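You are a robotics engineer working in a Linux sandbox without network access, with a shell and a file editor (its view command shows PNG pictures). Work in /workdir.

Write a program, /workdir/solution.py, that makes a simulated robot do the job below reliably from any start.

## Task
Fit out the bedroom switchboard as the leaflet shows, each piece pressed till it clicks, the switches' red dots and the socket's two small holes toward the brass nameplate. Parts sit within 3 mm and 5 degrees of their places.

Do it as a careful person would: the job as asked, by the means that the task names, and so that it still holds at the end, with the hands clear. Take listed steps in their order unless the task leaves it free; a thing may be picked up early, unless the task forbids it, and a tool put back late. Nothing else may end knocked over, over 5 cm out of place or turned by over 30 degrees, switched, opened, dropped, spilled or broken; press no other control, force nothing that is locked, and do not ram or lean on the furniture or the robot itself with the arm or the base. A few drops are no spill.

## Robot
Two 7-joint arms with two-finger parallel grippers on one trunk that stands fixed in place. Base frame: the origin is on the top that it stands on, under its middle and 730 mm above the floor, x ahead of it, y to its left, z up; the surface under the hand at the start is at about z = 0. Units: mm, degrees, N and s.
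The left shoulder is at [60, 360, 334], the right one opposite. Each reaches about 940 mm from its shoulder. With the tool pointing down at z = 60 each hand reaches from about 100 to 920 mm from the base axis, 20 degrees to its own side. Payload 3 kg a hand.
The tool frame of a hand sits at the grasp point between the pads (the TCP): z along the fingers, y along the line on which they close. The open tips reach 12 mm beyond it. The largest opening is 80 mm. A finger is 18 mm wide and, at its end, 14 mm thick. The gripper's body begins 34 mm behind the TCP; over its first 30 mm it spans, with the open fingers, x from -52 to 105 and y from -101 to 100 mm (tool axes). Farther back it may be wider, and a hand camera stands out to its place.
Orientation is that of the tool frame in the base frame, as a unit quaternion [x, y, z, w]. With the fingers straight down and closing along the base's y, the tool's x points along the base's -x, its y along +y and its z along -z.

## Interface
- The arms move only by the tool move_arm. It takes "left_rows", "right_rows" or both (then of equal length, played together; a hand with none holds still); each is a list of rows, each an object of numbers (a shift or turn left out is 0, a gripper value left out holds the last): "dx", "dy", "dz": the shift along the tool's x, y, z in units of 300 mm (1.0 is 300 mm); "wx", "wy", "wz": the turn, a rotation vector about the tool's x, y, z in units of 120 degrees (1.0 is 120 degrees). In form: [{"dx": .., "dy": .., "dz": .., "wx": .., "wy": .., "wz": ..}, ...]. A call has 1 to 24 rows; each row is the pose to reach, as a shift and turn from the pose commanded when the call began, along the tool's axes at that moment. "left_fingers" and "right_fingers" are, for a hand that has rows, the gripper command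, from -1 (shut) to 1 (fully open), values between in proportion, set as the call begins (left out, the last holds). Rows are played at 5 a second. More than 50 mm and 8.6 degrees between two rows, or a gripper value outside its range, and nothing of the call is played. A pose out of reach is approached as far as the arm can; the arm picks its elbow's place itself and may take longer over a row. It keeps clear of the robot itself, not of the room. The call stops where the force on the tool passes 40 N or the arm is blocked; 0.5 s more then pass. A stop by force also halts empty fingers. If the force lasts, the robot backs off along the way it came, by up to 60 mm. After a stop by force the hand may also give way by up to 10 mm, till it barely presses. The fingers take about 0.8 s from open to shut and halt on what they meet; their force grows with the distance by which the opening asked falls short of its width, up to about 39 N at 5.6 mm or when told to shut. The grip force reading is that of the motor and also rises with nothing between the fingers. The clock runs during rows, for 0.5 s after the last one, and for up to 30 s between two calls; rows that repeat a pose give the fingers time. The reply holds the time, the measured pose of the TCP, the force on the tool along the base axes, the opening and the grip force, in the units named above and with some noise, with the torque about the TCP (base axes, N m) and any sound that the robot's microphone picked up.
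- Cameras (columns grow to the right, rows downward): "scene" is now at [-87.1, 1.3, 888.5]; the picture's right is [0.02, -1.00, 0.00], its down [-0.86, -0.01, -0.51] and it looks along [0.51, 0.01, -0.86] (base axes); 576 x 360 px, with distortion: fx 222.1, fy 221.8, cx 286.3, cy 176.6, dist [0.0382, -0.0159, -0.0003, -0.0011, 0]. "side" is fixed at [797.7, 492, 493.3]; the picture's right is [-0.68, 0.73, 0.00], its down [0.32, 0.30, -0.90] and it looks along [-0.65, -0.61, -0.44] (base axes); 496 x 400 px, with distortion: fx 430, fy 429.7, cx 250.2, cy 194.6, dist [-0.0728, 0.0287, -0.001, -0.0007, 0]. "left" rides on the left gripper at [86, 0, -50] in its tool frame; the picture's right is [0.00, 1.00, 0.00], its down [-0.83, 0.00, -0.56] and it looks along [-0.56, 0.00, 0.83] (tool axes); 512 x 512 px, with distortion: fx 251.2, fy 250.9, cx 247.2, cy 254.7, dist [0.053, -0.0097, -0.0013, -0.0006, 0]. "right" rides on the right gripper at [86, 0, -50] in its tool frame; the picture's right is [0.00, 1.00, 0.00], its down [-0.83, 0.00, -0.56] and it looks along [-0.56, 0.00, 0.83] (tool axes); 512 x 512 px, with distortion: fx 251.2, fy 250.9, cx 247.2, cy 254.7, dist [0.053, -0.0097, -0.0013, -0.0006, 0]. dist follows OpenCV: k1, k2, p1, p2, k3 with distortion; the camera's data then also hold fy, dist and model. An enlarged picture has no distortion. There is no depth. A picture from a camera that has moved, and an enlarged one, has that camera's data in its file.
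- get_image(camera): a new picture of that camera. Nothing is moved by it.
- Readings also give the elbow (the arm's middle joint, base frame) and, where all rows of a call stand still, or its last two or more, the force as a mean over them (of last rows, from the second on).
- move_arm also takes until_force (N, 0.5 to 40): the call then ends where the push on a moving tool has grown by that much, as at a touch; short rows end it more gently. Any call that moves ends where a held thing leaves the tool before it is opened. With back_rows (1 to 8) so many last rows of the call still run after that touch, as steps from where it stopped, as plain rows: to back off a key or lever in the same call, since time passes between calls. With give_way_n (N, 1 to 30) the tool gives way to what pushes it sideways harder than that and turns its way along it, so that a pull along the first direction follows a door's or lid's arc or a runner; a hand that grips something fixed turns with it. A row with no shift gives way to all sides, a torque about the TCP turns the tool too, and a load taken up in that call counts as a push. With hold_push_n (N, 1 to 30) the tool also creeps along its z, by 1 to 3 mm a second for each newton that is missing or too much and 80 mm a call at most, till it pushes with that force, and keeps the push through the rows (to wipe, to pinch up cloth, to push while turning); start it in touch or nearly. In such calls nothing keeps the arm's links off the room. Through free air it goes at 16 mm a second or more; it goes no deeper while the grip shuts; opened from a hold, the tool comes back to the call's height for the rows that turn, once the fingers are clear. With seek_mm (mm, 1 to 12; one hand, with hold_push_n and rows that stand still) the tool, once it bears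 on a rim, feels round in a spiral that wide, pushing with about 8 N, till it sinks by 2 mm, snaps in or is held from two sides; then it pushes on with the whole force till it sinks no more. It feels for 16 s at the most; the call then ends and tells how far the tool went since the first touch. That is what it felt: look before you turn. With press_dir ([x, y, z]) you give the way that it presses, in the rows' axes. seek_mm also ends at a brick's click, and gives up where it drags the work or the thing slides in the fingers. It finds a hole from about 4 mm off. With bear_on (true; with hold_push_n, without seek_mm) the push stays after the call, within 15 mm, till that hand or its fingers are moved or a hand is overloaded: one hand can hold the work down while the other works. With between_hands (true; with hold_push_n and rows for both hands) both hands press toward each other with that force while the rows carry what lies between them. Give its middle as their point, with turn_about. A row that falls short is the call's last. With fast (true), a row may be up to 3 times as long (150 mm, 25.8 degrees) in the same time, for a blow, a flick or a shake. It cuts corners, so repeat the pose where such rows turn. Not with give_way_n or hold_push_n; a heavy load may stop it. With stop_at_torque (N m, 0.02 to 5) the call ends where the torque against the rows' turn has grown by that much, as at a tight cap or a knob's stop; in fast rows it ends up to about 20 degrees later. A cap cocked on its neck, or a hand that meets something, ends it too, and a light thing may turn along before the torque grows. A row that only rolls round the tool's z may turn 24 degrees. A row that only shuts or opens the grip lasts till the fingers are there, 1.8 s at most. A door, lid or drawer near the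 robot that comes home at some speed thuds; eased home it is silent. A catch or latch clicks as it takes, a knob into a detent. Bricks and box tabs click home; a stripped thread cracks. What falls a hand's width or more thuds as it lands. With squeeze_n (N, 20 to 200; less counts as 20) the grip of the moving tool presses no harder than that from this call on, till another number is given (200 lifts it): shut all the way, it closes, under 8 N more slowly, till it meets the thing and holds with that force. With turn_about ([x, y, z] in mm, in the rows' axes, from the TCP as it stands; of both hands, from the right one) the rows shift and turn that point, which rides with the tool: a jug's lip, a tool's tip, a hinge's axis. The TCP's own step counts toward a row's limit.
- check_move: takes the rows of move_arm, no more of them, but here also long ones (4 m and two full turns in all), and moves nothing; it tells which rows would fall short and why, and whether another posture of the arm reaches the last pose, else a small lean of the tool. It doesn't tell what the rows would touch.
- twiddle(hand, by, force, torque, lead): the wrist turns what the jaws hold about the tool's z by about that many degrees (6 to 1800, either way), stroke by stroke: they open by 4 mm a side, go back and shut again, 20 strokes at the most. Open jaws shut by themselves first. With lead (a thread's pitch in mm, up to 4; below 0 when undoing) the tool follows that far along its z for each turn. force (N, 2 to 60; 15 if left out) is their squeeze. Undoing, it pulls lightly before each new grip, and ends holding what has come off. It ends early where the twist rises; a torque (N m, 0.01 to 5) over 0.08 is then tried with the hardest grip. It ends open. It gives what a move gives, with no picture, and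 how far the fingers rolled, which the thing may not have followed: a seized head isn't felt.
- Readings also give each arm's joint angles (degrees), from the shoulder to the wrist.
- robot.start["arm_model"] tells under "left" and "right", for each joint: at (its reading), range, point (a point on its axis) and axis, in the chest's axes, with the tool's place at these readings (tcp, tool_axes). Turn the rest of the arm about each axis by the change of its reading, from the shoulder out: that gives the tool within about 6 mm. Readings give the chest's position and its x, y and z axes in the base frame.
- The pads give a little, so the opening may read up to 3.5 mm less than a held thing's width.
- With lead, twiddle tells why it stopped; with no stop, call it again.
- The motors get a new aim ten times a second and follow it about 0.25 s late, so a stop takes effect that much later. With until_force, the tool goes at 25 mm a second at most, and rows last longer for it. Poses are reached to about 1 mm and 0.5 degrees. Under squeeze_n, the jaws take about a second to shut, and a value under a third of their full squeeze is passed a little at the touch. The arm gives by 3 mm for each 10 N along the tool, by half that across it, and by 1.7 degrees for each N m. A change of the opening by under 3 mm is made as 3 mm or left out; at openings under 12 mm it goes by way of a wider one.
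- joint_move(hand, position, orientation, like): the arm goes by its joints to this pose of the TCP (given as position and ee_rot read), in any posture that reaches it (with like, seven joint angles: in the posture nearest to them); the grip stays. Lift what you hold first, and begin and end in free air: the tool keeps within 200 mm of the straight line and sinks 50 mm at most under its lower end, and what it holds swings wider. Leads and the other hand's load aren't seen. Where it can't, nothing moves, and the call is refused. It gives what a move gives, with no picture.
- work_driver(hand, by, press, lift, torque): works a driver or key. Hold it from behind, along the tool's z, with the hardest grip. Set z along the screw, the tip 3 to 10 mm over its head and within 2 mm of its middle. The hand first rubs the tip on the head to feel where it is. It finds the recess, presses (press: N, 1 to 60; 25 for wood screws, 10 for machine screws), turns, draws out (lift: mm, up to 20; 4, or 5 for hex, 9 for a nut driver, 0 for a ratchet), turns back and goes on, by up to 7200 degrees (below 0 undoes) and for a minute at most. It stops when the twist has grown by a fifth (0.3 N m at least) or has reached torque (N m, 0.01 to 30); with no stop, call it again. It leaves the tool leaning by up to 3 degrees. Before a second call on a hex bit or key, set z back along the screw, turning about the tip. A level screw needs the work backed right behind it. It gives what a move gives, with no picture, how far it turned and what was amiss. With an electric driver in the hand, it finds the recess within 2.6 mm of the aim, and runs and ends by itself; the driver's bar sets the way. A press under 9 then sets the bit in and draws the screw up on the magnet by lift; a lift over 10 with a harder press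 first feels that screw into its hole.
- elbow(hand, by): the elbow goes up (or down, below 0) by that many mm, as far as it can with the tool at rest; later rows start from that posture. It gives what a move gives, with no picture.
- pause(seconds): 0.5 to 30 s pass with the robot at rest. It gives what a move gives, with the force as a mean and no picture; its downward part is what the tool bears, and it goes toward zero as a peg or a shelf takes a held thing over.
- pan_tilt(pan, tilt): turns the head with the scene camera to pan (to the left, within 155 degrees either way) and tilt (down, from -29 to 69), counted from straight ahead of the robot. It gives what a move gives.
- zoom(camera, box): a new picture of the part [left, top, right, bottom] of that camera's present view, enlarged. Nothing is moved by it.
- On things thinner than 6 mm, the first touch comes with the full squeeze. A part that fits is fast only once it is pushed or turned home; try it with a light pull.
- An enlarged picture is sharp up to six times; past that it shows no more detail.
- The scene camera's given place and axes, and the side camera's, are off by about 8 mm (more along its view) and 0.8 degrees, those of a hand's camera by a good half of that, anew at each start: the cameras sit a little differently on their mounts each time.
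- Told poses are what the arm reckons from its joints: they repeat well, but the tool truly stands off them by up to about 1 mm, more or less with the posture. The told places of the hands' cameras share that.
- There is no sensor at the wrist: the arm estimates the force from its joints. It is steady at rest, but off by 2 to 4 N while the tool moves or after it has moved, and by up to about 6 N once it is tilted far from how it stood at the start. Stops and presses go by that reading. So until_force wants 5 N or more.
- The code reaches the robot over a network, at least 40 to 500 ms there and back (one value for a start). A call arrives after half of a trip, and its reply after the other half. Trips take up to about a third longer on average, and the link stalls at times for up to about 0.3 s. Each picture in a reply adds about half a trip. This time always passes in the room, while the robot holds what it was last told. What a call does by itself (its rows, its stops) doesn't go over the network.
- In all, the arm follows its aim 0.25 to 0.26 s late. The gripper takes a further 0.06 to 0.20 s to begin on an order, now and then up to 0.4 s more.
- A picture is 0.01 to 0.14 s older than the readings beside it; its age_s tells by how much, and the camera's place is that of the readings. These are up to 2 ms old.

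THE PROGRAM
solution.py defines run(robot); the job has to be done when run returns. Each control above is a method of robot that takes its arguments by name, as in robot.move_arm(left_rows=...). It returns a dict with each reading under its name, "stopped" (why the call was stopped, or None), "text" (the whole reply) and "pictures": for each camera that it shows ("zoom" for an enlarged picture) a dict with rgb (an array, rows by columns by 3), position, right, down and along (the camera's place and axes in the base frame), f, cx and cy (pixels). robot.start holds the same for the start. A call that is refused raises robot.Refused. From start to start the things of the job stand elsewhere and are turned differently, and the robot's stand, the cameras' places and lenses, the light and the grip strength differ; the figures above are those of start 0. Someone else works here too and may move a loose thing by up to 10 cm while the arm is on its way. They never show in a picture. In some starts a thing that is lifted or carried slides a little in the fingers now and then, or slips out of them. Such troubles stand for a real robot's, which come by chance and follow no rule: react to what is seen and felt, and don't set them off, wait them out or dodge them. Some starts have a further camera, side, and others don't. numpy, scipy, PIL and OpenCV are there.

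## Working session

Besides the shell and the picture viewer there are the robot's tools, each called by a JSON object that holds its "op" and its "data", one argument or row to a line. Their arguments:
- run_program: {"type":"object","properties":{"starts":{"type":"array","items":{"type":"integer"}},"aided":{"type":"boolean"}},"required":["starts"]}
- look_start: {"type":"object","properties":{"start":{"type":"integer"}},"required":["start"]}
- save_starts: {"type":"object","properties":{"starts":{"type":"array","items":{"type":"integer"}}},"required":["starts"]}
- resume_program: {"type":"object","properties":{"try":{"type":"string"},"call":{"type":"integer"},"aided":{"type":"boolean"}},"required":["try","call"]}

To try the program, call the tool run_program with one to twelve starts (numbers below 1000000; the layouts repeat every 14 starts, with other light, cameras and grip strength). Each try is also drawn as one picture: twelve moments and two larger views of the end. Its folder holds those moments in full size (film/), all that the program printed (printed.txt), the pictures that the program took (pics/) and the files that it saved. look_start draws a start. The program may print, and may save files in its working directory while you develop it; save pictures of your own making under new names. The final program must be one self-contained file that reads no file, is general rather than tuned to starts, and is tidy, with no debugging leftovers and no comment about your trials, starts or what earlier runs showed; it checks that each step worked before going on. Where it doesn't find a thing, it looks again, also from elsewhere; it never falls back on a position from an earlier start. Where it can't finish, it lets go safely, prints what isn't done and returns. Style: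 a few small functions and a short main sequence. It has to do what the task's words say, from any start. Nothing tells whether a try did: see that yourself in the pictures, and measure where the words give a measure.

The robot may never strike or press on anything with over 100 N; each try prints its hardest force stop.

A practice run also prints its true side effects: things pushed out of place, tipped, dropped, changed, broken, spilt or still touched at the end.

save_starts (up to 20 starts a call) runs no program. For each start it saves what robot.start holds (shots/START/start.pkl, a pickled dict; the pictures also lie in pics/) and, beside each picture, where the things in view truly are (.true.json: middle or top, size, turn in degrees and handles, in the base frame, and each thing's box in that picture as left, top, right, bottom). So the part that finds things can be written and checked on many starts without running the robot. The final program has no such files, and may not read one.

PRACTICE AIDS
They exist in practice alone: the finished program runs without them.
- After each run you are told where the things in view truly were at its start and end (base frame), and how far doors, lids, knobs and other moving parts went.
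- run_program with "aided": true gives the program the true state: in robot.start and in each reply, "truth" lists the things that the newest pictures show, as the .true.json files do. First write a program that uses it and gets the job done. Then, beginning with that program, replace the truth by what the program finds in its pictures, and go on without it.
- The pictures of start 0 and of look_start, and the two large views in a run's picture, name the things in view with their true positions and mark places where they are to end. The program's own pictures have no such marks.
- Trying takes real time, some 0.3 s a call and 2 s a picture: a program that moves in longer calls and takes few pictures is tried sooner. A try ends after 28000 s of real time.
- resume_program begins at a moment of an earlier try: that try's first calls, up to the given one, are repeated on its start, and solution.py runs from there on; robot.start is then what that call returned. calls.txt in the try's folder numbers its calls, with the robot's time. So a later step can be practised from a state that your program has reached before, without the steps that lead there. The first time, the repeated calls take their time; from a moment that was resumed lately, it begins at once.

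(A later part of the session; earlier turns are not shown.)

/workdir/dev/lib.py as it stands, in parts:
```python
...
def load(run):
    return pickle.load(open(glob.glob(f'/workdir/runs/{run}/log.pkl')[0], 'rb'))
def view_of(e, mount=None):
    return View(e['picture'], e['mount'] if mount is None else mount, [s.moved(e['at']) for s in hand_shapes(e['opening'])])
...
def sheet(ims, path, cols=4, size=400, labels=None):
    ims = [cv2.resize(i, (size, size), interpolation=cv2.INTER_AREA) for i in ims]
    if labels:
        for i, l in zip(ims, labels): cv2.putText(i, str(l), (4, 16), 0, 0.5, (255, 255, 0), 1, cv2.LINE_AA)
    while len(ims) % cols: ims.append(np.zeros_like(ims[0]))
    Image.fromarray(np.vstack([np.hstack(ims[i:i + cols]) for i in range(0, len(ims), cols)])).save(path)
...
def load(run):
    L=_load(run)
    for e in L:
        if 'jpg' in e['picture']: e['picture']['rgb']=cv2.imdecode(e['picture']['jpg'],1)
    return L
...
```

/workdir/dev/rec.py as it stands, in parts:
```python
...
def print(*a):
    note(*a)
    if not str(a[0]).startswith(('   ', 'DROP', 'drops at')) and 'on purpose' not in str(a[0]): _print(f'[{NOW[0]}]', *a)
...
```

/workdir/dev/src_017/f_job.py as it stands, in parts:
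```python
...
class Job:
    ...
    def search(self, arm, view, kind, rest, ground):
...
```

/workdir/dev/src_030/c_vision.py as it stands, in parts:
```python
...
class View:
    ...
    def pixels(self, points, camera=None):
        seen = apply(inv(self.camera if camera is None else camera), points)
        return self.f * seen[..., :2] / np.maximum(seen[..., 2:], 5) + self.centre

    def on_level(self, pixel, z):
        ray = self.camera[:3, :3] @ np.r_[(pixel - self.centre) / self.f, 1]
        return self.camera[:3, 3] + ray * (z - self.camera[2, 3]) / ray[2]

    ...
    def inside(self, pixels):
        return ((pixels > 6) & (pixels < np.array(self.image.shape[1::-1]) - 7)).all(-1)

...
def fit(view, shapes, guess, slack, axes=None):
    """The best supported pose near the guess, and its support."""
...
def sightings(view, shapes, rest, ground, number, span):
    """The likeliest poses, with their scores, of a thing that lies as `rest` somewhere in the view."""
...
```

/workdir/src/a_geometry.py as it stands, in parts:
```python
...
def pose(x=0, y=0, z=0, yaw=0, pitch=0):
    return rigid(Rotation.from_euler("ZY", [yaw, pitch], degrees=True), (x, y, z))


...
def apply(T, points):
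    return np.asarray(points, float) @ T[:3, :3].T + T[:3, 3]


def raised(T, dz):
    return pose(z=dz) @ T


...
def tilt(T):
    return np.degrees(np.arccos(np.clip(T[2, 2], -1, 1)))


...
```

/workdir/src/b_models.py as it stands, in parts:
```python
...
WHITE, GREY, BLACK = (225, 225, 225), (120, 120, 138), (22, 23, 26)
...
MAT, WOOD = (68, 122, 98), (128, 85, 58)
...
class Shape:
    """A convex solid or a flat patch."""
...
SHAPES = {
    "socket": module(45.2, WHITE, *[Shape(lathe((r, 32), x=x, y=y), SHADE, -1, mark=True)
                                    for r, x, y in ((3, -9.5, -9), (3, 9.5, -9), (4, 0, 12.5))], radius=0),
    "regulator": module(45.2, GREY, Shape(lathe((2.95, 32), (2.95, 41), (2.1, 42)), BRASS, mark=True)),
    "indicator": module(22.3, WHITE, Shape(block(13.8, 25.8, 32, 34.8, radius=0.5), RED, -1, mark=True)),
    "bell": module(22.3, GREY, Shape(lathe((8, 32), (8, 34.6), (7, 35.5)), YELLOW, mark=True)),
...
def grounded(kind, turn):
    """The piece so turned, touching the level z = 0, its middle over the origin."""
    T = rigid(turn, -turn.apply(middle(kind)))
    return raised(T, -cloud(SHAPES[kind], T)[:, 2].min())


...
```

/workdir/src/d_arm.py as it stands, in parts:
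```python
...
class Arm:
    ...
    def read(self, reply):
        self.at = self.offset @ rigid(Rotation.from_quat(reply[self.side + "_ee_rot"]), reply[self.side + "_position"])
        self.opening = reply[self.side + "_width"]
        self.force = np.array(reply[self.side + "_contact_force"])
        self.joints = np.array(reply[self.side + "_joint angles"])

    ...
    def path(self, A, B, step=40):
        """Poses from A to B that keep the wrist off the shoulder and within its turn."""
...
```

```bash
cd /workdir && awk '/^\[326 /{p=1} /^\[426 /{p=0} p' runs/031_start80/trace.txt | cut -c1-190 | grep -v find_board
```

```text
[326 t646] SURVEY 16s v81-87 frame [ 334 -253   21] t0 (true t0 off 2)
[326 t646] MOVE frame [ 334.  -252.6   16.4] left w60 yaw 172 lean 15 -> seat -92 lean 15 tilt 0>0 0s [-25 -13] [51 20]
[332 t661]   v88 pick/look frame sure 0.89 moved [-1.3 -1.4 -0.7  0.   0.  -1.6] at [ 332.7 -254.    15.6] 170.2
[334 t665]   v89 pick/look frame sure 0.87 moved [ 0.1 -0.1  0.2  0.1  0.  -0. ] at [ 332.8 -254.1   15.8] 170.2
[337 t669]   v90 pick/look frame sure 0.89 moved [-0.1 -0.6 -0.1 -0.2 -0.2 -0. ] at [ 332.6 -253.4   16.2] 170.2
[340 t676]   v91 line_up/look frame sure 0.83 moved [-0.2  0.1  0.2  0.   0.2  0. ] at [217.  -15.9  87.6] -92.8
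[340 t676]   v91 line_up/look board7 sure 0.91 moved [ 1.3 -0.7  0.  -0.1 -0.1 -0. ] at [215.  -17.7   0. ] -92.3
[341 t678]     at glide [ 0.   0.7 35.2] [1.7 1.  0.7]  
[342 t680]     at feel [-0.1 -0.4 16.5] [ 1.8 -0.1  0. ]  
[343 t680]   v92 line_up/look frame sure 0.88 moved [-0.   0.   0.1  0.   0.   0. ] at [214.1 -17.3  68.8] -92.8
[343 t680]   v92 line_up/look board7 sure 0.89 moved [ 0.  -0.   0.4 -0.1 -0.1  0.1] at [214.9 -17.8   0.4] -92.3
[344 t682]     at settle [ 0.7 -0.2 14.4] [ 2.4 -0.6 -0.6]  
[345 t683]     at settle [-0.4 -0.5 14.3] [ 2.3 -0.7 -0.2]  
[346 t684]     at settle [ 0.5 -0.5 13.9] [ 2.4 -0.7  0. ]  
[347 t685]     at settle [ 0.5 -0.2 13.5] [ 2.5 -0.2  0.2]  
[348 t686]     at settle [-0.3  0.8 14.4] [ 2.1 -0.7  0.3]  
[349 t689]     stopped: row 7 (left hand): TOUCH | heard: None [217.7, 6.7, 73.7] [2.0, -0.6, 0.3] 59.2
[349 t689]     at feel [-0.   0.5  6.2] [ 2.  -0.6  0.3]  
[350 t690]     at press [0.1 0.7 6.1] [1.3 1.3 6.6]  
[351 t692]     at press [0.2 0.7 6.1] [ 0.6  3.7 13. ]  
[352 t693]     at press [0.3 0.7 6.1] [-0.4  5.7 19.1]  
[353 t694]     at press [0.5 0.8 6.1] [-1.1  8.  25.2]  
[354 t696]     at press [0.9 1.1 6.4] [-1.6 10.2 31.4]  
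[355 t697]     at press [0.9 1.1 6.3] [-0.9  8.6 33.5]  
[356 t698]     at press [1.7 1.4 1. ] [-0.3  3.1 24.3]  
[357 t700]     at press [1.7 1.4 1. ] [-2.1  3.3 29.1]  
[358 t701]     at press [1.8 1.4 1. ] [-0.4  6.3 35.1]  
[359 t703]     stopped: row 3 (left hand): the force on the tool passed its limit at 50 N (the readings are from after the stop) | heard: None [217.9, 4.4, 66.0] [0.8, -2.2, 1.3] 59.6
[359 t703]     at press [ 2.3  1.1 -1.4] [ 0.8 -2.2  1.3]  
[363 t707]   v93 press/look board7 sure 0.89 moved [-1.6 -0.7 -0.3 -0.   0.  -0.1] at [215.1 -18.5   0.1] -92.4
[363 t707]   v93 press/look frame sure 0.58 moved [ 1.  -0.5  0.2  0.5  0.1  0.1] at [216.3 -18.9  52.3] -92.3
[363 t707]   v93 press/look frame sure 0.56 moved [ 0.9 -0.6  1.   0.4  0.5  0.1] at [216.2 -19.   53.1] -92.3
[363 t707] Setback: the frame did not click home.
[403 t915] SURVEY 126s v94-111 frame [218 -21  61] t1 (true t13 off 3)
[403 t915] MOVE frame [218.  -20.5  56.7] left w60 yaw -92 lean 15 -> seat -92 lean 15 tilt 1>0 0s [25 12] [22 11]
[407 t926]   v112 pick/look frame sure 0.77 moved [-1.8  1.7 -2.5  0.2  0.1  0. ] at [216.3 -18.8  54.1] -92.3
[409 t931]   v113 pick/look frame sure 0.74 moved [-0.3 -1.4  2.1  0.2 -0.1  0.1] at [215.9 -20.2  56.2] -92.2
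[412 t935]   v114 pick/look frame sure 0.76 moved [-0.4 -0.7 -0.1  0.3  0.   0.5] at [215.5 -20.1  56.3] -92.1
[412 t935]   v114 pick/look frame sure 0.76 moved [-0.4 -0.7  0.   0.1  0.   0.4] at [215.5 -20.1  56.3] -92.1
[413 t939]     at press [ 3.5 -1.   4.2] [-0.4  0.1  4.3]  
[414 t940]     at press [ 3.6 -1.   4. ] [-1.9  2.4 10.6]  
[415 t941]     at press [ 3.8 -1.   3.8] [-3.5  4.3 16.9]  
[416 t943]     at press [ 3.8 -0.9 -0.2] [-2.4  2.5  9.8]  
[417 t944]     at press [ 3.8 -0.9 -0.4] [-3.1  5.  18.2]  
[418 t946]     at press [ 3.9 -0.9 -0.5] [-3.4  6.2 21.9]  
[419 t947]     at press [ 3.9 -0.9 -0.7] [-4.1  8.2 28.4]  
[420 t948]     at press [ 3.9 -1.  -1. ] [-3.6  8.1 34.3]  
[421 t950]     stopped: row 3 (left hand): the force on the tool passed its limit at 42 N (the readings are from after the stop) | heard: None [217.9, 3.7, 66.2] [0.2, -0.4, 5.9] 59.6
[421 t950]     at press [ 4.2 -0.9 -0.2] [ 0.2 -0.4  5.9]  
[425 t955]   v115 press/look board7 sure 0.96 moved [-1.9 -0.1  0.3 -0.1 -0.1 -0.2] at [215.5 -18.9   0.3] -92.7
[425 t955]   v115 press/look frame sure 0.85 moved [-0.2 -0.7  0.5  0.1  0.  -0.4] at [215.4 -19.6  52.8] -93.1
[425 t955]   v115 press/look frame sure 0.76 moved [-0.2 -0.8  1.   0.1  0.2 -0.5] at [215.3 -19.6  53.3] -93.1
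[425 t955] MOVE knob [ 261.1 -337.5    7.9] left w29.7 yaw -150 lean 0 -> seat 117 lean 0 tilt 0>0 0s [ 27 -12] [22 11]
```

```bash
cd /workdir && cat > dev/raw.py <<'EOF'
exec(open('/workdir/dev/lib.py').read())
ims,lab=[],[]; C={}
for a in sys.argv[3:]:
    run,n=a.split(':'); L=C.setdefault(run,None) or load(run); C[run]=L; e=L[int(n)]
    ims.append(np.ascontiguousarray(e['picture']['rgb']).copy()); lab.append(a[4:]+' '+e['why'])
sheet(ims,'/tmp/raw.png',int(sys.argv[1]),int(sys.argv[2]),lab)
EOF
python3 dev/raw.py 3 500 031_start80:92 031_start80:93 031_start80:94 031_start80:114 031_start80:115 031_start80:177; python3 - <<'EOF'
exec(open('/workdir/dev/lib.py').read())
L=load('031_start80')
for n in (92,93,94,100,112,114,115,116,120,177):
    print(n,[ (t['centre'],t.get('tilt'),t.get('yaw')) for t in L[n]['truth'] or [] if t['name']=='cover frame'])
print([t for t in L[115]['truth'] if t['name']=='cover frame'])
EOF
```

```text
92 [([216.0, -18.0, 74.0], 0, 88.0)]
93 [([219.0, -19.0, 63.0], 13, 89.0)]
94 [([219.0, -19.0, 63.0], 13, 89.0)]
100 [([219.0, -19.0, 63.0], 13, 89.0)]
112 [([219.0, -19.0, 63.0], 13, 89.0)]
114 [([218.0, -19.0, 63.0], 12, 89.0)]
115 [([218.0, -19.0, 58.0], 0, 88.0)]
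116 [([218.0, -19.0, 58.0], 0, 88.0)]
120 [([218.0, -19.0, 58.0], 0, 88.0)]
177 [([216.0, -20.0, 58.0], 0, 87.0)]
[{'name': 'cover frame', 'centre': [218.0, -19.0, 58.0], 'size': [250.0, 60.0, 9.0], 'yaw': 88.0, 'tilt': 0, 'foot_top_z': [53.0, 62.0]}]
```

View /tmp/raw.png

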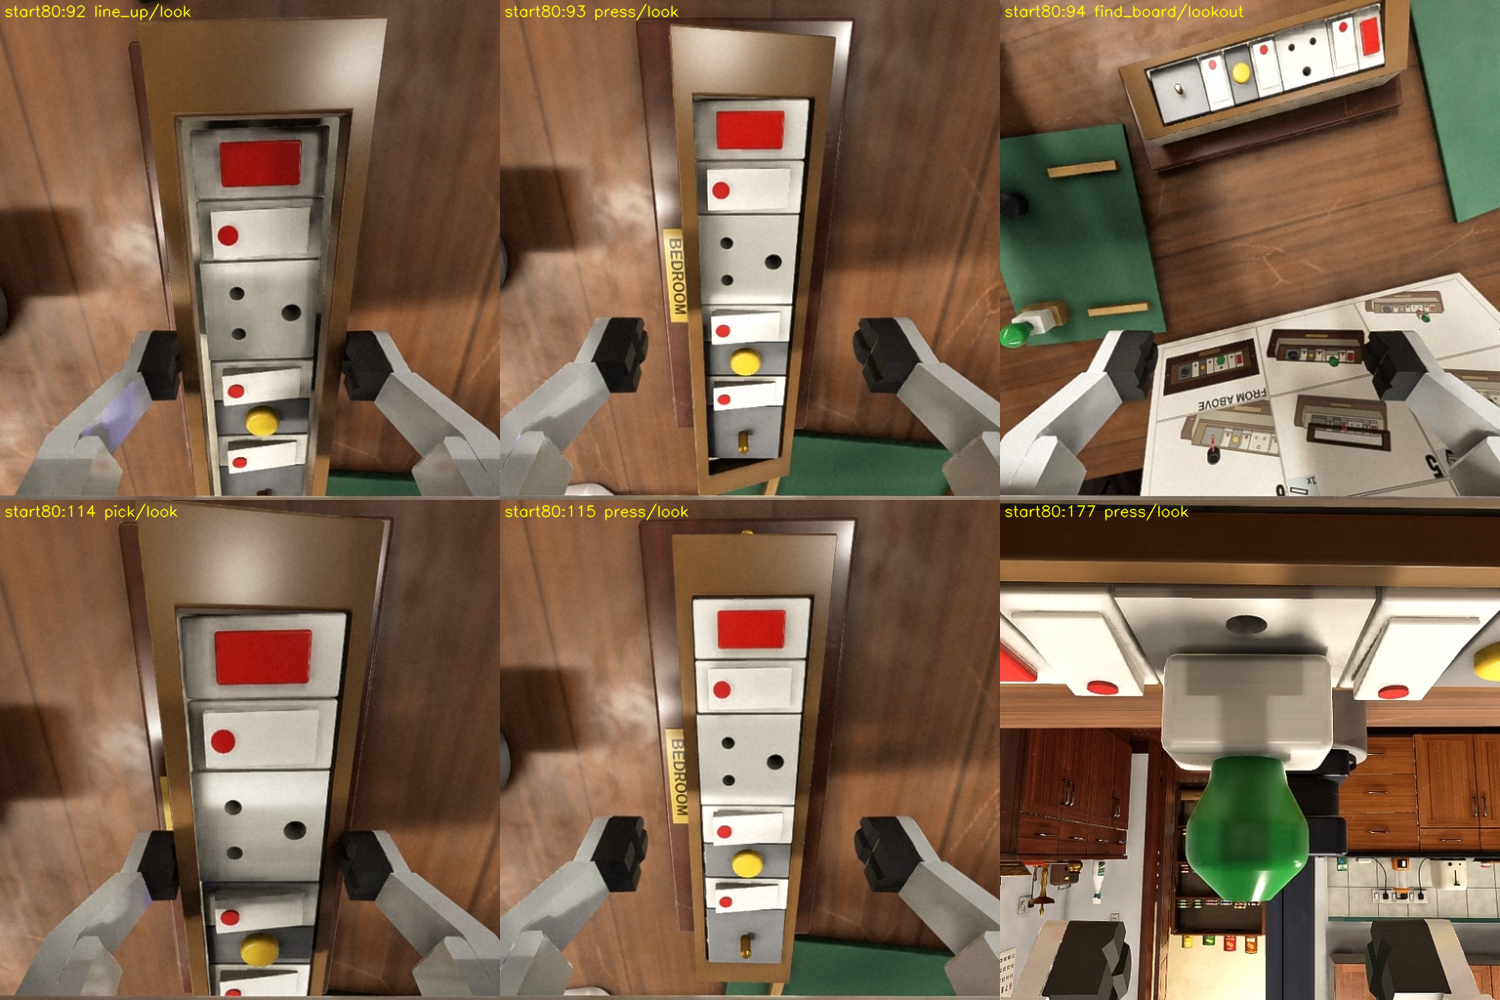

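```bash
cd /workdir && cat > dev/touch.py <<'EOF'
import re,glob,sys,collections,numpy as np
np.set_printoptions(precision=1,suppress=True,linewidth=200)
D=collections.defaultdict(list)
for d in sorted(sum((glob.glob('runs/'+p) for p in sys.argv[1:]),[])):
    kind=None; seq=[]; clicks=0
    def flush():
        ats=[s for s in seq if s[0] in('feel','seek','settle','press')]
        k=next((i for i,s in enumerate(ats) if s[0]=='press'),None)
        if k is None or k==0: return
        st=[s for s in ats[:k] if s[0]=='settle']
        D[kind].append((d[5:],ats[k-1][1],st[-1][1] if st else None,len(st),sum(s[0]=='seek' for s in ats),any(s[2] for s in ats),ats[min(k+1,len(ats)-1)][1]))
    for l in open(d+'/trace.txt'):
        if ' MOVE ' in l: flush(); seq=[]; kind=l.split('MOVE ')[1].split()[0]
        m=re.search(r'at (\w+) \[(.*?)\] \[(.*?)\]',l)
        if m: seq.append((m.group(1),np.array(m.group(2).split(),float),'CLICK' in l))
    flush()
for k,v in D.items():
    z=np.array([x[1][2] for x in v]); s=np.array([x[2][:2] for x in v if x[2] is not None]); t=np.array([x[1][:2] for x in v])
    print(k,len(v),'z before press',np.percentile(z,[0,25,50,75,95,100]),'settle rms',s.std(0),'touch rms',t.std(0),'n settle',np.mean([x[3] for x in v]).round(1),'seeks',sum(x[4] for x in v),'noclick',[x[0] for x in v if not x[5]])
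print([(x[0][4:],x[1].tolist()) for x in D['frame']])
EOF
python3 dev/touch.py '030*' '031*'
```

```text
socket 24 z before press [1.9 2.2 2.4 2.6 2.9 3.3] settle rms [0.3 0.3] touch rms [0.4 0.2] n settle 2.2 seeks 0 noclick []
regulator 24 z before press [1.3 2.2 2.7 2.8 2.9 3. ] settle rms [0.3 0.2] touch rms [0.2 0.3] n settle 2.6 seeks 0 noclick []
indicator 24 z before press [ 5.2  5.8  6.1  6.2  6.7 11. ] settle rms [0.3 0.2] touch rms [0.3 0.3] n settle 2.3 seeks 0 noclick []
bell 24 z before press [5.5 5.7 5.9 6.2 6.3 6.4] settle rms [0.2 0.3] touch rms [0.2 0.3] n settle 3.0 seeks 0 noclick []
switch 72 z before press [ 4.8  5.7  5.9  6.2  6.5 12.4] settle rms [0.3 0.3] touch rms [0.3 0.3] n settle 3.0 seeks 0 noclick []
frame 22 z before press [0.6 2.2 2.4 2.7 3.2 6.2] settle rms [0.3 0.3] touch rms [0.6 0.3] n settle 2.6 seeks 1 noclick ['031_start80']
knob 22 z before press [-0.6  2.   2.6  2.8  3.   3.4] settle rms [0.2 0.3] touch rms [0.9 0.9] n settle 3.3 seeks 6 noclick []
light 20 z before press [0.5 4.9 5.3 5.6 5.9 5.9] settle rms [0.3 0.4] touch rms [0.5 2.7] n settle 4.6 seeks 6 noclick ['030_start76']
[('start68', [-0.1, -0.0, 3.1]), ('start69', [0.1, -0.3, 2.0]), ('start70', [0.5, -0.2, 3.2]), ('start71', [-0.1, -0.0, 3.1]), ('start72', [0.6, -0.1, 2.5]), ('start73', [-0.2, 0.3, 2.9]), ('start74', [0.0, -0.0, 2.3]), ('start75', [-0.7, 0.1, 2.4]), ('start76', [0.3, 0.1, 2.5]), ('start77', [0.0, -0.6, 2.3]), ('start78', [-0.3, -0.4, 2.7]), ('start79', [-0.2, -0.1, 2.2]), ('start80', [-0.0, 0.5, 6.2]), ('start81', [2.3, -0.5, 0.6]), ('start82', [0.4, -0.3, 2.3]), ('start84', [0.0, -0.1, 2.0]), ('start85', [-0.1, -0.0, 2.5]), ('start86', [0.4, 0.1, 2.2]), ('start87', [0.4, -0.2, 2.4]), ('start89', [-0.1, 0.3, 2.7]), ('start90', [-0.3, -0.4, 2.2]), ('start91',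 [0.2, -0.1, 2.4])]
```

```bash
cd /workdir && python3 - <<'EOF'
exec(open('/workdir/dev/lib.py').read())
for run,a,b in (('031_start83',119,141),('031_start88',104,126)):
    L=load(run); print(run,[(n,L[n]['why'].split('/')[0][:7],round(max([f['sure'] for f in L[n]['fits'] if f['name']=='frame'],default=-1),2)) for n in range(a,b+1)])
    print([t for t in L[a]['truth']+L[a+2]['truth'] if t['name']=='cover frame'][:1])
EOF
awk '/^\[690 /{p=1} /^\[700 /{p=0} p' runs/031_start83/trace.txt | cut -c1-170; python3 dev/raw.py 3 500 031_start83:119 031_start83:274 031_start83:275 031_start88:104 031_start88:125 031_start88:126
```

```text
031_start83 [(119, 'find_bo', -1), (120, 'survey', -1), (121, 'sweep', -1), (122, 'sweep', np.float64(0.25)), (123, 'confirm', -1), (124, 'confirm', -1), (125, 'sweep', np.float64(0.35)), (126, 'sweep', np.float64(0.56)), (127, 'confirm', np.float64(0.31)), (128, 'sweep', np.float64(0.7)), (129, 'confirm', np.float64(0.56)), (130, 'sweep', np.float64(0.84)), (131, 'confirm', np.float64(0.41)), (132, 'confirm', np.float64(0.66)), (133, 'confirm', np.float64(0.39)), (134, 'sweep', np.float64(0.26)), (135, 'sweep', np.float64(0.41)), (136, 'sweep', np.float64(0.45)), (137, 'sweep', np.float64(0.37)), (138, 'sweep', np.float64(0.77)), (139, 'confirm', np.float64(0.68)), (140, 'confirm', np.float64(0.68)), (141, 'confirm', np.float64(0.63))]
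[{'name': 'cover frame', 'centre': [289.0, -164.0, 13.0], 'size': [250.0, 60.0, 9.0], 'yaw': 4.0, 'tilt': 17, 'foot_top_z': [0.0, 27.0]}]
031_start88 [(104, 'find_bo', -1), (105, 'survey', -1), (106, 'sweep', -1), (107, 'sweep', np.float64(0.17)), (108, 'confirm', -1), (109, 'confirm', -1), (110, 'sweep', -1), (111, 'sweep', np.float64(0.46)), (112, 'confirm', np.float64(0.28)), (113, 'sweep', np.float64(0.59)), (114, 'confirm', np.float64(0.44)), (115, 'confirm', np.float64(0.48)), (116, 'sweep', np.float64(0.46)), (117, 'confirm', np.float64(0.42)), (118, 'sweep', np.float64(0.39)), (119, 'sweep', np.float64(0.5)), (120, 'confirm', np.float64(0.2)), (121, 'sweep', np.float64(0.44)), (122, 'sweep', np.float64(0.45)), (123, 'sweep', np.float64(0.68)), (124, 'confirm', np.float64(0.61)), (125, 'confirm', np.float64(0.55)), (126, 'confirm', np.float64(0.49))]
[{'name': 'cover frame', 'centre': [241.0, -104.0, 46.0], 'size': [250.0, 60.0, 9.0], 'yaw': 87.0, 'tilt': 60, 'foot_top_z': [18.0, 75.0]}]
[690 t2098] SURVEY 68s v260-273 frame [ 287 -163   14] t14 (true t17 off 2)
[690 t2098] MOVE frame [ 287.4 -164.     9.7] right w60 yaw -177 lean -0 -> [380.   0.   0.] 78 lean -0 tilt 14>0 0s [45 11] [-27 -15]
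[696 t2132]   v274 pick/look frame sure 0.94 moved [ 1.2 -1.3 -0.9 -3.  -0.5  0.6] at [ 288.6 -165.2    8.8] -176.7
[698 t2136]   v275 pick/look frame sure 0.93 moved [ 0.1  0.1  0.4 -0.3 -0.   0. ] at [ 288.7 -165.2    9.2] -176.7
[699 t2137]     stopped: row 3 (right hand): TOUCH | heard: None [316.9, -158.4, 26.5] [0.8, -1.0, 1.8] 73.6
[699 t2137] Setback: the hand met something beside the frame.
[704 t2151]   v277 survey/find_board board7 sure 0.93 moved [-0.1  0.3 -0.8  0.3  0.  -0.1] at [216.   22.1  -0.2] -101.9
[704 t2151]   v277 survey/find_board board7 sure 0.57 moved [-0.   0.3 -0.9  0.3 -0.1 -0.1] at [216.1  22.2  -0.3] 78.1
[746 t2362] SURVEY 135s v276-300  MISSING ['frame'] [('frame', (289.0, -164.0, 13.0), 17)]
[746 t2362] Setback: no frame was found.
[751 t2378]   v302 survey/find_board board7 sure 0.83 moved [ 0.2  0.3 -0.2 -0.1  0.1  0.1] at [216.1  22.   -0.4] -102.0
[751 t2378]   v302 survey/find_board board7 sure 0.52 moved [ 0.3  0.2 -0.1 -0.  -0.   0. ] at [216.2  21.9  -0.4] 78.0
[775 t2506]     TEXT [] [-0.2, -36.2, 0.0, 142.8, 0.2, 73.4, -0.1] [-31.6, -25.0, -27.7, 153.4, -15.0, 49.9, -17.2]
[797 t2609] SURVEY 154s v301-325  MISSING ['frame'] [('frame', (289.0, -164.0, 13.0), 17)]
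[797 t2609] Setback: no frame was found.
[801 t2625]   v327 survey/find_board board7 sure 0.86 moved [ 0.   0.5 -0.3 -0.2  0.1  0.1] at [215.6  22.1  -0.6] -102.0
[801 t2625]   v327 survey/find_board board7 sure 0.55 moved [ 0.1  0.4 -0.3 -0.2 -0.1  0.1] at [215.7  22.   -0.6] 78.0
[824 t2738] SURVEY 93s v326-340 frame [ 288 -163   14] t14 (true t17 off 2)
[824 t2738] MOVE frame [ 287.7 -164.3   10.1] left w60 yaw -177 lean -0 -> [380.   0.   0.] -102 lean -0 tilt 14>0 0s [44 10] [-27 -14]
[829 t2769]   v341 pick/look frame sure 0.93 moved [ 0.6 -0.6 -1.3 -2.9 -0.5  0.2] at [ 288.3 -164.9    8.7] 2.9
[831 t2773]   v342 pick/look frame sure 0.94 moved [-0.  -0.1  0.4 -0.6 -0.1 -0. ] at [ 288.3 -165.     9.1] 2.9
[832 t2775]     stopped: row 3 (left hand): TOUCH | heard: None [315.9, -158.3, 26.8] [-1.8, 0.4, -0.7] 73.9
[832 t2775] Setback: the hand met something beside the frame.
[834 t2781]     TEXT [] [-0.2, -36.2, 0.1, 142.9, 0.3, 73.2, 0.0] [-31.5, -25.0, -27.7, 153.2, -14.7, 50.3, -17.5]
[835 t2784] Not fitted: frame, knob, light.
[835 t2784] views 343 sim 2784s real 5988s cpu 1316s
```

View /tmp/raw.png

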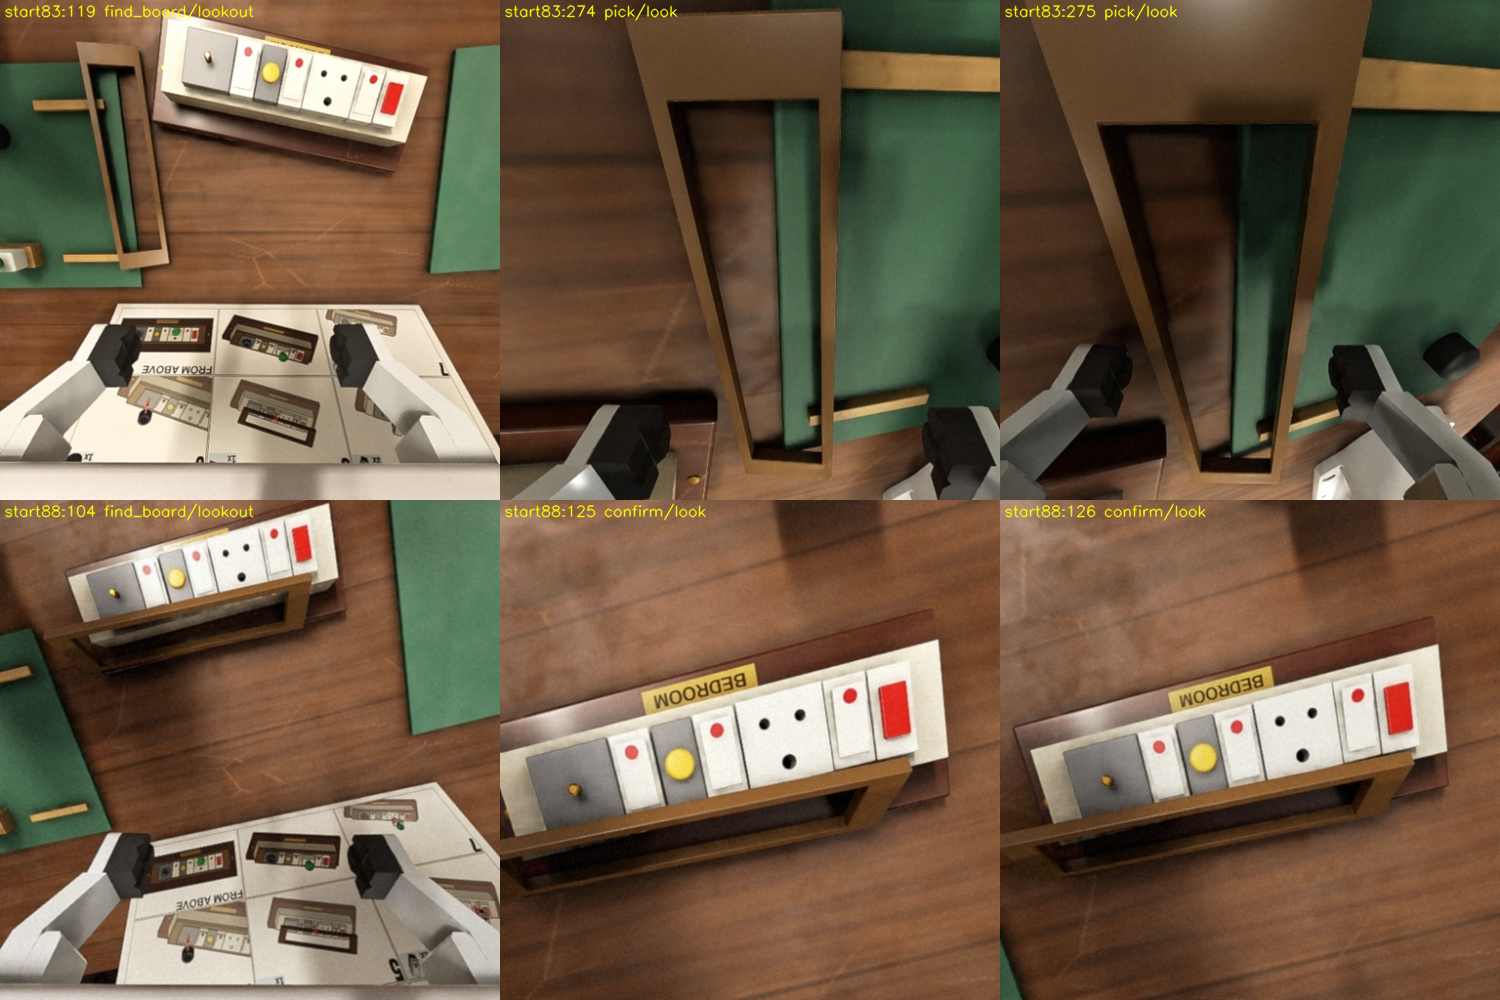

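```bash
cd /workdir && cat > dev/fdrops.py <<'EOF'
exec(open('/workdir/dev/lib.py').read())
import os,re
for d in sorted(glob.glob('/workdir/runs/0[123]*')):
    if not os.path.exists(d+'/trace.txt'): continue
    L=open(d+'/trace.txt').read().split('\n'); kind=None; ev=None
    for l in L:
        if ' MOVE ' in l: kind=l.split('MOVE ')[1].split()[0]
        if kind=='frame' and ('DROP frame' in l or 'left the tool |' in l or 'DROP (moved)' in l): ev=l
        if ev and 'SURVEY' in l:
            print(d[-11:],'real' if 'left the tool' in ev else 'moved' if 'moved' in ev else 'forced',re.search(r'row \d+( of \d+)?|$',ev).group(0),'|',re.search(r'frame.*',l).group(0)[:70] if 'frame' in l else l[:50],'|',L[-3][-40:]); ev=None
EOF
python3 dev/fdrops.py
```

```text
021_start48 moved  | frame [ 340 -343   17] t9 (true t9 off 1) | 386 t707] The switchboard is fitted out.
021_start52 moved  | frame [ 274 -203   17] t9 (true t11 off 2) | 65 t1073] The switchboard is fitted out.
026_start57 moved  | frame [ 384 -170   16] t11 (true t13 off 2) | 429 t784] The switchboard is fitted out.
026_start60 moved  | frame [ 325 -261   12] t3 (true t4 off 7) | 57 t1268] The switchboard is fitted out.
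026_start63 forced row 8 of 17 | frame'] [('frame', (261.0, -199.0, 54.0), 21)] | 3 t2816] Not fitted: frame, knob, light.
026_start64 forced row 4 of 22 | frame [ 320 -315   19] t1 (true t0 off 2) | 420 t748] The switchboard is fitted out.
026_start65 forced row 4 of 18 | frame [ 288 -309   20] t0 (true t0 off 2) | 476 t895] The switchboard is fitted out.
026_start66 forced row 4 of 23 | frame [ 305 -252   20] t0 (true t0 off 1) | 446 t725] The switchboard is fitted out.
026_start67 forced row 5 of 18 | frame'] [('frame', (269.0, -260.0, 9.0), 9)] | 3 t1949] Not fitted: frame, knob, light.
031_start80 forced row 2 of 21 | frame [ 334 -253   21] t0 (true t0 off 2) | 84 t1580] The switchboard is fitted out.
031_start83 forced row 4 of 17 | frame'] [('frame', (289.0, -164.0, 13.0), 17)] | 5 t2784] Not fitted: frame, knob, light.
031_start88 forced row 14 of 18 | frame'] [('frame', (241.0, -104.0, 46.0), 60)] | 8 t3020] Not fitted: frame, knob, light.
031_start89 forced row 3 of 20 | frame [ 307 -336   20] t0 (true t0 off 1) | 411 t697] The switchboard is fitted out.
```

```bash
cd /workdir && python3 - <<'EOF'
import glob,os,re,collections
lifts,drops=collections.Counter(),collections.defaultdict(list)
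for d in sorted(glob.glob('runs/0[123]*')):
    if not os.path.exists(d+'/trace.txt') or d[5:8] in ('022','023','024','025','027','028','029'): continue
    kind=None; n=0
    for l in open(d+'/trace.txt'):
        if ' MOVE ' in l: kind=l.split('MOVE ')[1].split()[0]; n=0
        if 'pick/look' in l:
            n+=1
            if n==3: lifts[kind]+=1
        if 'left the tool |' in l: drops[kind].append((d[14:],re.search(r'row (\d+)',l).group(1)))
for k in lifts: print(k,lifts[k],len(drops[k]),drops[k])
EOF
```

```text
frame 80 0 []
knob 90 0 []
light 98 8 [('52', '24'), ('72', '3'), ('74', '16'), ('74', '19'), ('75', '21'), ('75', '14'), ('87', '3'), ('87', '7')]
socket 125 8 [('17', '5'), ('37', '23'), ('45', '5'), ('45', '5'), ('53', '4'), ('61', '6'), ('65', '2'), ('87', '6')]
regulator 84 10 [('33', '4'), ('49', '6'), ('49', '4'), ('49', '24'), ('52', '5'), ('60', '5'), ('60', '5'), ('61', '4'), ('65', '4'), ('83', '4')]
indicator 75 0 []
bell 137 4 [('67', '9'), ('77', '16'), ('77', '10'), ('77', '10')]
switch 359 15 [('34', '5'), ('45', '8'), ('53', '8'), ('60', '5'), ('60', '15'), ('62', '5'), ('71', '13'), ('72', '6'), ('72', '6'), ('74', '5'), ('75', '4'), ('78', '8'), ('78', '10'), ('85', '5'), ('88', '6')]
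```

```bash
cd /workdir && cat > dev/ff.py <<'EOF'
exec(open('/workdir/dev/lib.py').read())
from multiprocessing import Pool
CASES=[('031_start83',435),('031_start88',406),('026_start63',None),('026_start67',None),('026_start57',None),('021_start52',None)]
def views(run):
    L=load(run); out=[]
    for n,e in enumerate(L):
        t=next((t for t in e['truth'] or [] if t['name']=='cover frame'),None)
        if t and t['tilt']>5 and 'lookout' in e['why'] and (not out or t['centre']==out[0][2]['centre']): out.append((n,e,t))
    return out[:9]
def centre(T): return apply(T,(0,0,4.5))
def rot(a,d): return grounded('frame',Rotation.from_euler(a,d,degrees=True))
LIES={'flat14':(pose(z=14),MAT,180),'flat2':(pose(z=2),WOOD,180),'roll20':(rot('x',20),WOOD,360),'pitch15':(rot('y',15),WOOD,360),'roll60':(raised(rot('x',60),10),WOOD,360)}
def one(run):
    S=SHAPES['frame']; rows=[]
    for n,e,t in views(run):
        v=view_of(e); px=v.pixels(np.array(t['centre'],float))
        if not v.inside(px): continue
        row=f'{run[4:]} t{t["tilt"]} v{n} px{px.astype(int)} '
        for name,(lie,ground,span) in LIES.items():
            t0=time.process_time(); seen=sightings(v,S,lie,ground,4,span); dt=time.process_time()-t0
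            def err(T):
                d=v.on_level(v.pixels(centre(T)),t['centre'][2])-t['centre']; a=np.radians(t['yaw'])
                return abs(d[0]*np.cos(a)+d[1]*np.sin(a)),abs(-d[0]*np.sin(a)+d[1]*np.cos(a)),abs((np.degrees(np.arctan2(T[1,0],T[0,0]))-t['yaw']+90)%180-90)
            k=min(range(4),key=lambda k:np.dot(err(seen[k][1]),(.3,1,2))); g=err(seen[k][1])
            row+=f'| {name} '+(f'#{k} {seen[k][0]:.2f} {g[0]:.0f},{g[1]:.0f},{g[2]:.0f} ' if np.dot(g,(.3,1,2))<35 else '- ')
        rows.append(row+f'{dt:.1f}s')
    return rows
if __name__=='__main__':
    for rows in Pool(2).map(one,[c for c,_ in CASES]): print('\n'.join(rows))
EOF
time python3 dev/ff.py
```

```text
Still running in the background as job /tmp/bash_jobs.1000/78655f42896b (pid 9711).
```

```bash
cat /tmp/bash_jobs.1000/78655f42896b/stdout | cut -c1-200; tail -3 /tmp/bash_jobs.1000/78655f42896b/stderr
```

```text
start83 t17 v119 px[132 171] | flat14 #2 0.32 2,2,8 | flat2 #2 0.33 2,2,0 | roll20 - | pitch15 - | roll60 - 12.8s
start83 t17 v122 px[423 158] | flat14 - | flat2 - | roll20 - | pitch15 - | roll60 #2 0.37 26,16,0 13.5s
start83 t17 v125 px[130 171] | flat14 #2 0.33 6,2,8 | flat2 #3 0.32 2,0,8 | roll20 - | pitch15 - | roll60 - 12.7s
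start83 t17 v126 px[257 229] | flat14 - | flat2 - | roll20 - | pitch15 - | roll60 - 13.3s
start83 t17 v128 px[421 160] | flat14 - | flat2 #1 0.28 3,2,0 | roll20 - | pitch15 - | roll60 #3 0.35 1,21,4 13.6s
start83 t17 v130 px[131 172] | flat14 #1 0.35 6,2,8 | flat2 #2 0.33 3,0,8 | roll20 - | pitch15 - | roll60 - 12.7s
start83 t17 v135 px[ 18 232] | flat14 - | flat2 - | roll20 - | pitch15 - | roll60 - 12.9s
start88 t60 v104 px[188 132] | flat14 - | flat2 - | roll20 - | pitch15 - | roll60 - 12.9s
start88 t60 v110 px[189 134] | flat14 - | flat2 - | roll20 - | pitch15 - | roll60 - 13.3s
start88 t60 v113 px[346 159] | flat14 - | flat2 - | roll20 - | pitch15 - | roll60 - 13.2s
start88 t60 v118 px[189 134] | flat14 - | flat2 - | roll20 - | pitch15 - | roll60 - 13.1s
start88 t60 v119 px[ 79 238] | flat14 - | flat2 #1 0.32 15,20,1 | roll20 - | pitch15 - | roll60 - 13.4s
start63 t21 v103 px[ 98 178] | flat14 - | flat2 - | roll20 - | pitch15 - | roll60 - 13.0s
start63 t21 v106 px[430  70] | flat14 - | flat2 - | roll20 - | pitch15 - | roll60 - 13.0s
start63 t21 v109 px[ 98 176] | flat14 - | flat2 - | roll20 - | pitch15 - | roll60 - 13.5s
start63 t21 v110 px[428  71] | flat14 - | flat2 - | roll20 - | pitch15 - | roll60 - 13.3s
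start63 t21 v111 px[262 204] | flat14 - | flat2 - | roll20 - | pitch15 - | roll60 - 13.2s
start63 t21 v114 px[ 99 175] | flat14 - | flat2 - | roll20 - | pitch15 - | roll60 - 14.1s
start67 t9 v104 px[ 77 200] | flat14 - | flat2 - | roll20 - | pitch15 - | roll60 - 13.3s
start67 t9 v106 px[342 111] | flat14 - | flat2 #0 0.28 29,2,1 | roll20 - | pitch15 - | roll60 #2 0.36 24,19,1 13.0s
start67 t9 v109 px[ 78 203] | flat14 - | flat2 - | roll20 - | pitch15 - | roll60 - 13.1s
start67 t9 v110 px[342 111] | flat14 #2 0.29 25,1,1 | flat2 #0 0.31 25,1,1 | roll20 - | pitch15 - | roll60 - 14.0s
start67 t9 v113 px[207 220] | flat14 - | flat2 - | roll20 - | pitch15 - | roll60 - 13.6s
start67 t9 v114 px[489  33] | flat14 - | flat2 - | roll20 - | pitch15 - | roll60 - 13.2s
start67 t9 v117 px[ 80 204] | flat14 - | flat2 - | roll20 - | pitch15 - | roll60 - 12.2s
start57 t13 v82 px[102 206] | flat14 #0 0.34 3,0,1 | flat2 - | roll20 - | pitch15 - | roll60 - 13.4s
start57 t13 v85 px[357 278] | flat14 #0 0.52 14,3,3 | flat2 #0 0.34 14,3,3 | roll20 - | pitch15 - | roll60 - 13.3s
start57 t13 v88 px[103 208] | flat14 #0 0.33 5,3,1 | flat2 - | roll20 - | pitch15 - | roll60 - 12.0s
start57 t13 v89 px[202 299] | flat14 #0 0.39 8,9,3 | flat2 - | roll20 - | pitch15 - | roll60 - 13.2s
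start57 t13 v93 px[357 275] | flat14 #0 0.51 11,4,3 | flat2 #0 0.33 1,1,3 | roll20 - | pitch15 - | roll60 - 13.0s
start57 t13 v96 px[102 208] | flat14 #0 0.34 6,1,1 | flat2 - | roll20 - | pitch15 - | roll60 - 13.1s
start52 t11 v101 px[111 183] | flat14 #0 0.35 30,1,2 | flat2 - | roll20 - | pitch15 - | roll60 - 13.4s
start52 t11 v103 px[407 102] | flat14 - | flat2 #0 0.29 32,4,2 | roll20 - | pitch15 - | roll60 - 12.9s
start52 t11 v106 px[115 187] | flat14 #0 0.36 31,1,2 | flat2 #2 0.30 17,2,2 | roll20 - | pitch15 #3 0.30 3,2,10 | roll60 - 13.5s
start52 t11 v107 px[406 101] | flat14 - | flat2 #0 0.28 33,3,2 | roll20 - | pitch15 - | roll60 - 13.7s
start52 t11 v110 px[262 215] | flat14 - | flat2 - | roll20 - | pitch15 - | roll60 - 14.3s
start52 t11 v111 px[115 187] | flat14 #0 0.37 30,1,2 | flat2 - | roll20 - | pitch15 - | roll60 - 13.3s
real	18m10.252s
user	31m53.873s
sys	0m11.576s
```

```bash
cd /workdir && cat > dev/ff2.py <<'EOF'
exec(open('/workdir/dev/lib.py').read())
S=SHAPES['frame']
for run,a,b in (('031_start83',119,190),('026_start67',104,140),('026_start63',103,140)):
    L=load(run)
    for n in range(a,b):
        e=L[n]; fs=[f for f in e['fits'] if f['name']=='frame']
        if not e['why'].startswith('confirm') or not fs: continue
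        t=next((t for t in e['truth'] or [] if t['name']=='cover frame'),None) or t
        f=fs[0]; v=view_of(e)
        if f['blockers']: v.blockers=v.blockers+[Shape(p,BLACK) for p in f['blockers']]
        off=lambda T: norm(apply(T,(0,0,4.5))-t['centre'])
        if off(f['T'])>45: continue
        t0=time.process_time(); T,s=fit(v,S,f['T'],(4,4,6,15,15,4)); T2,s2=fit(v,S,T,(4,4,6,15,15,4))
        print(run[4:],n,f"t{t['tilt']} was {f['sure']:.2f} off {off(f['T']):.0f} t{tilt(f['T']):.0f} | {s:.2f} off {off(T):.0f} t{tilt(T):.0f} | {s2:.2f} off {off(T2):.0f} t{tilt(T2):.0f} {time.process_time()-t0:.0f}s",flush=True)
EOF
time python3 dev/ff2.py
```

```text
start83 129 t17 was 0.56 off 2 t10 | 0.96 off 1 t18 | 0.96 off 1 t18 0s
start83 131 t17 was 0.41 off 24 t9 | 0.54 off 21 t16 | 0.61 off 19 t17 2s
start83 132 t17 was 0.66 off 3 t13 | 0.92 off 2 t17 | 0.90 off 2 t18 0s
start83 175 t17 was 0.52 off 24 t4 | 0.59 off 23 t6 | 0.57 off 23 t7 4s
start83 176 t17 was 0.63 off 4 t8 | 0.91 off 2 t15 | 0.94 off 2 t17 0s
start83 181 t17 was 0.48 off 7 t3 | 0.54 off 7 t15 | 0.58 off 7 t18 3s
start67 111 t9 was 0.78 off 6 t9 | 0.97 off 5 t9 | 0.97 off 5 t9 0s
start67 112 t9 was 0.97 off 6 t7 | 0.97 off 6 t7 | 0.97 off 6 t7 0s
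start67 133 t9 was 0.97 off 4 t9 | 0.97 off 4 t9 | 0.97 off 4 t9 0s
real	0m11.960s
user	0m11.446s
sys	0m0.307s
```

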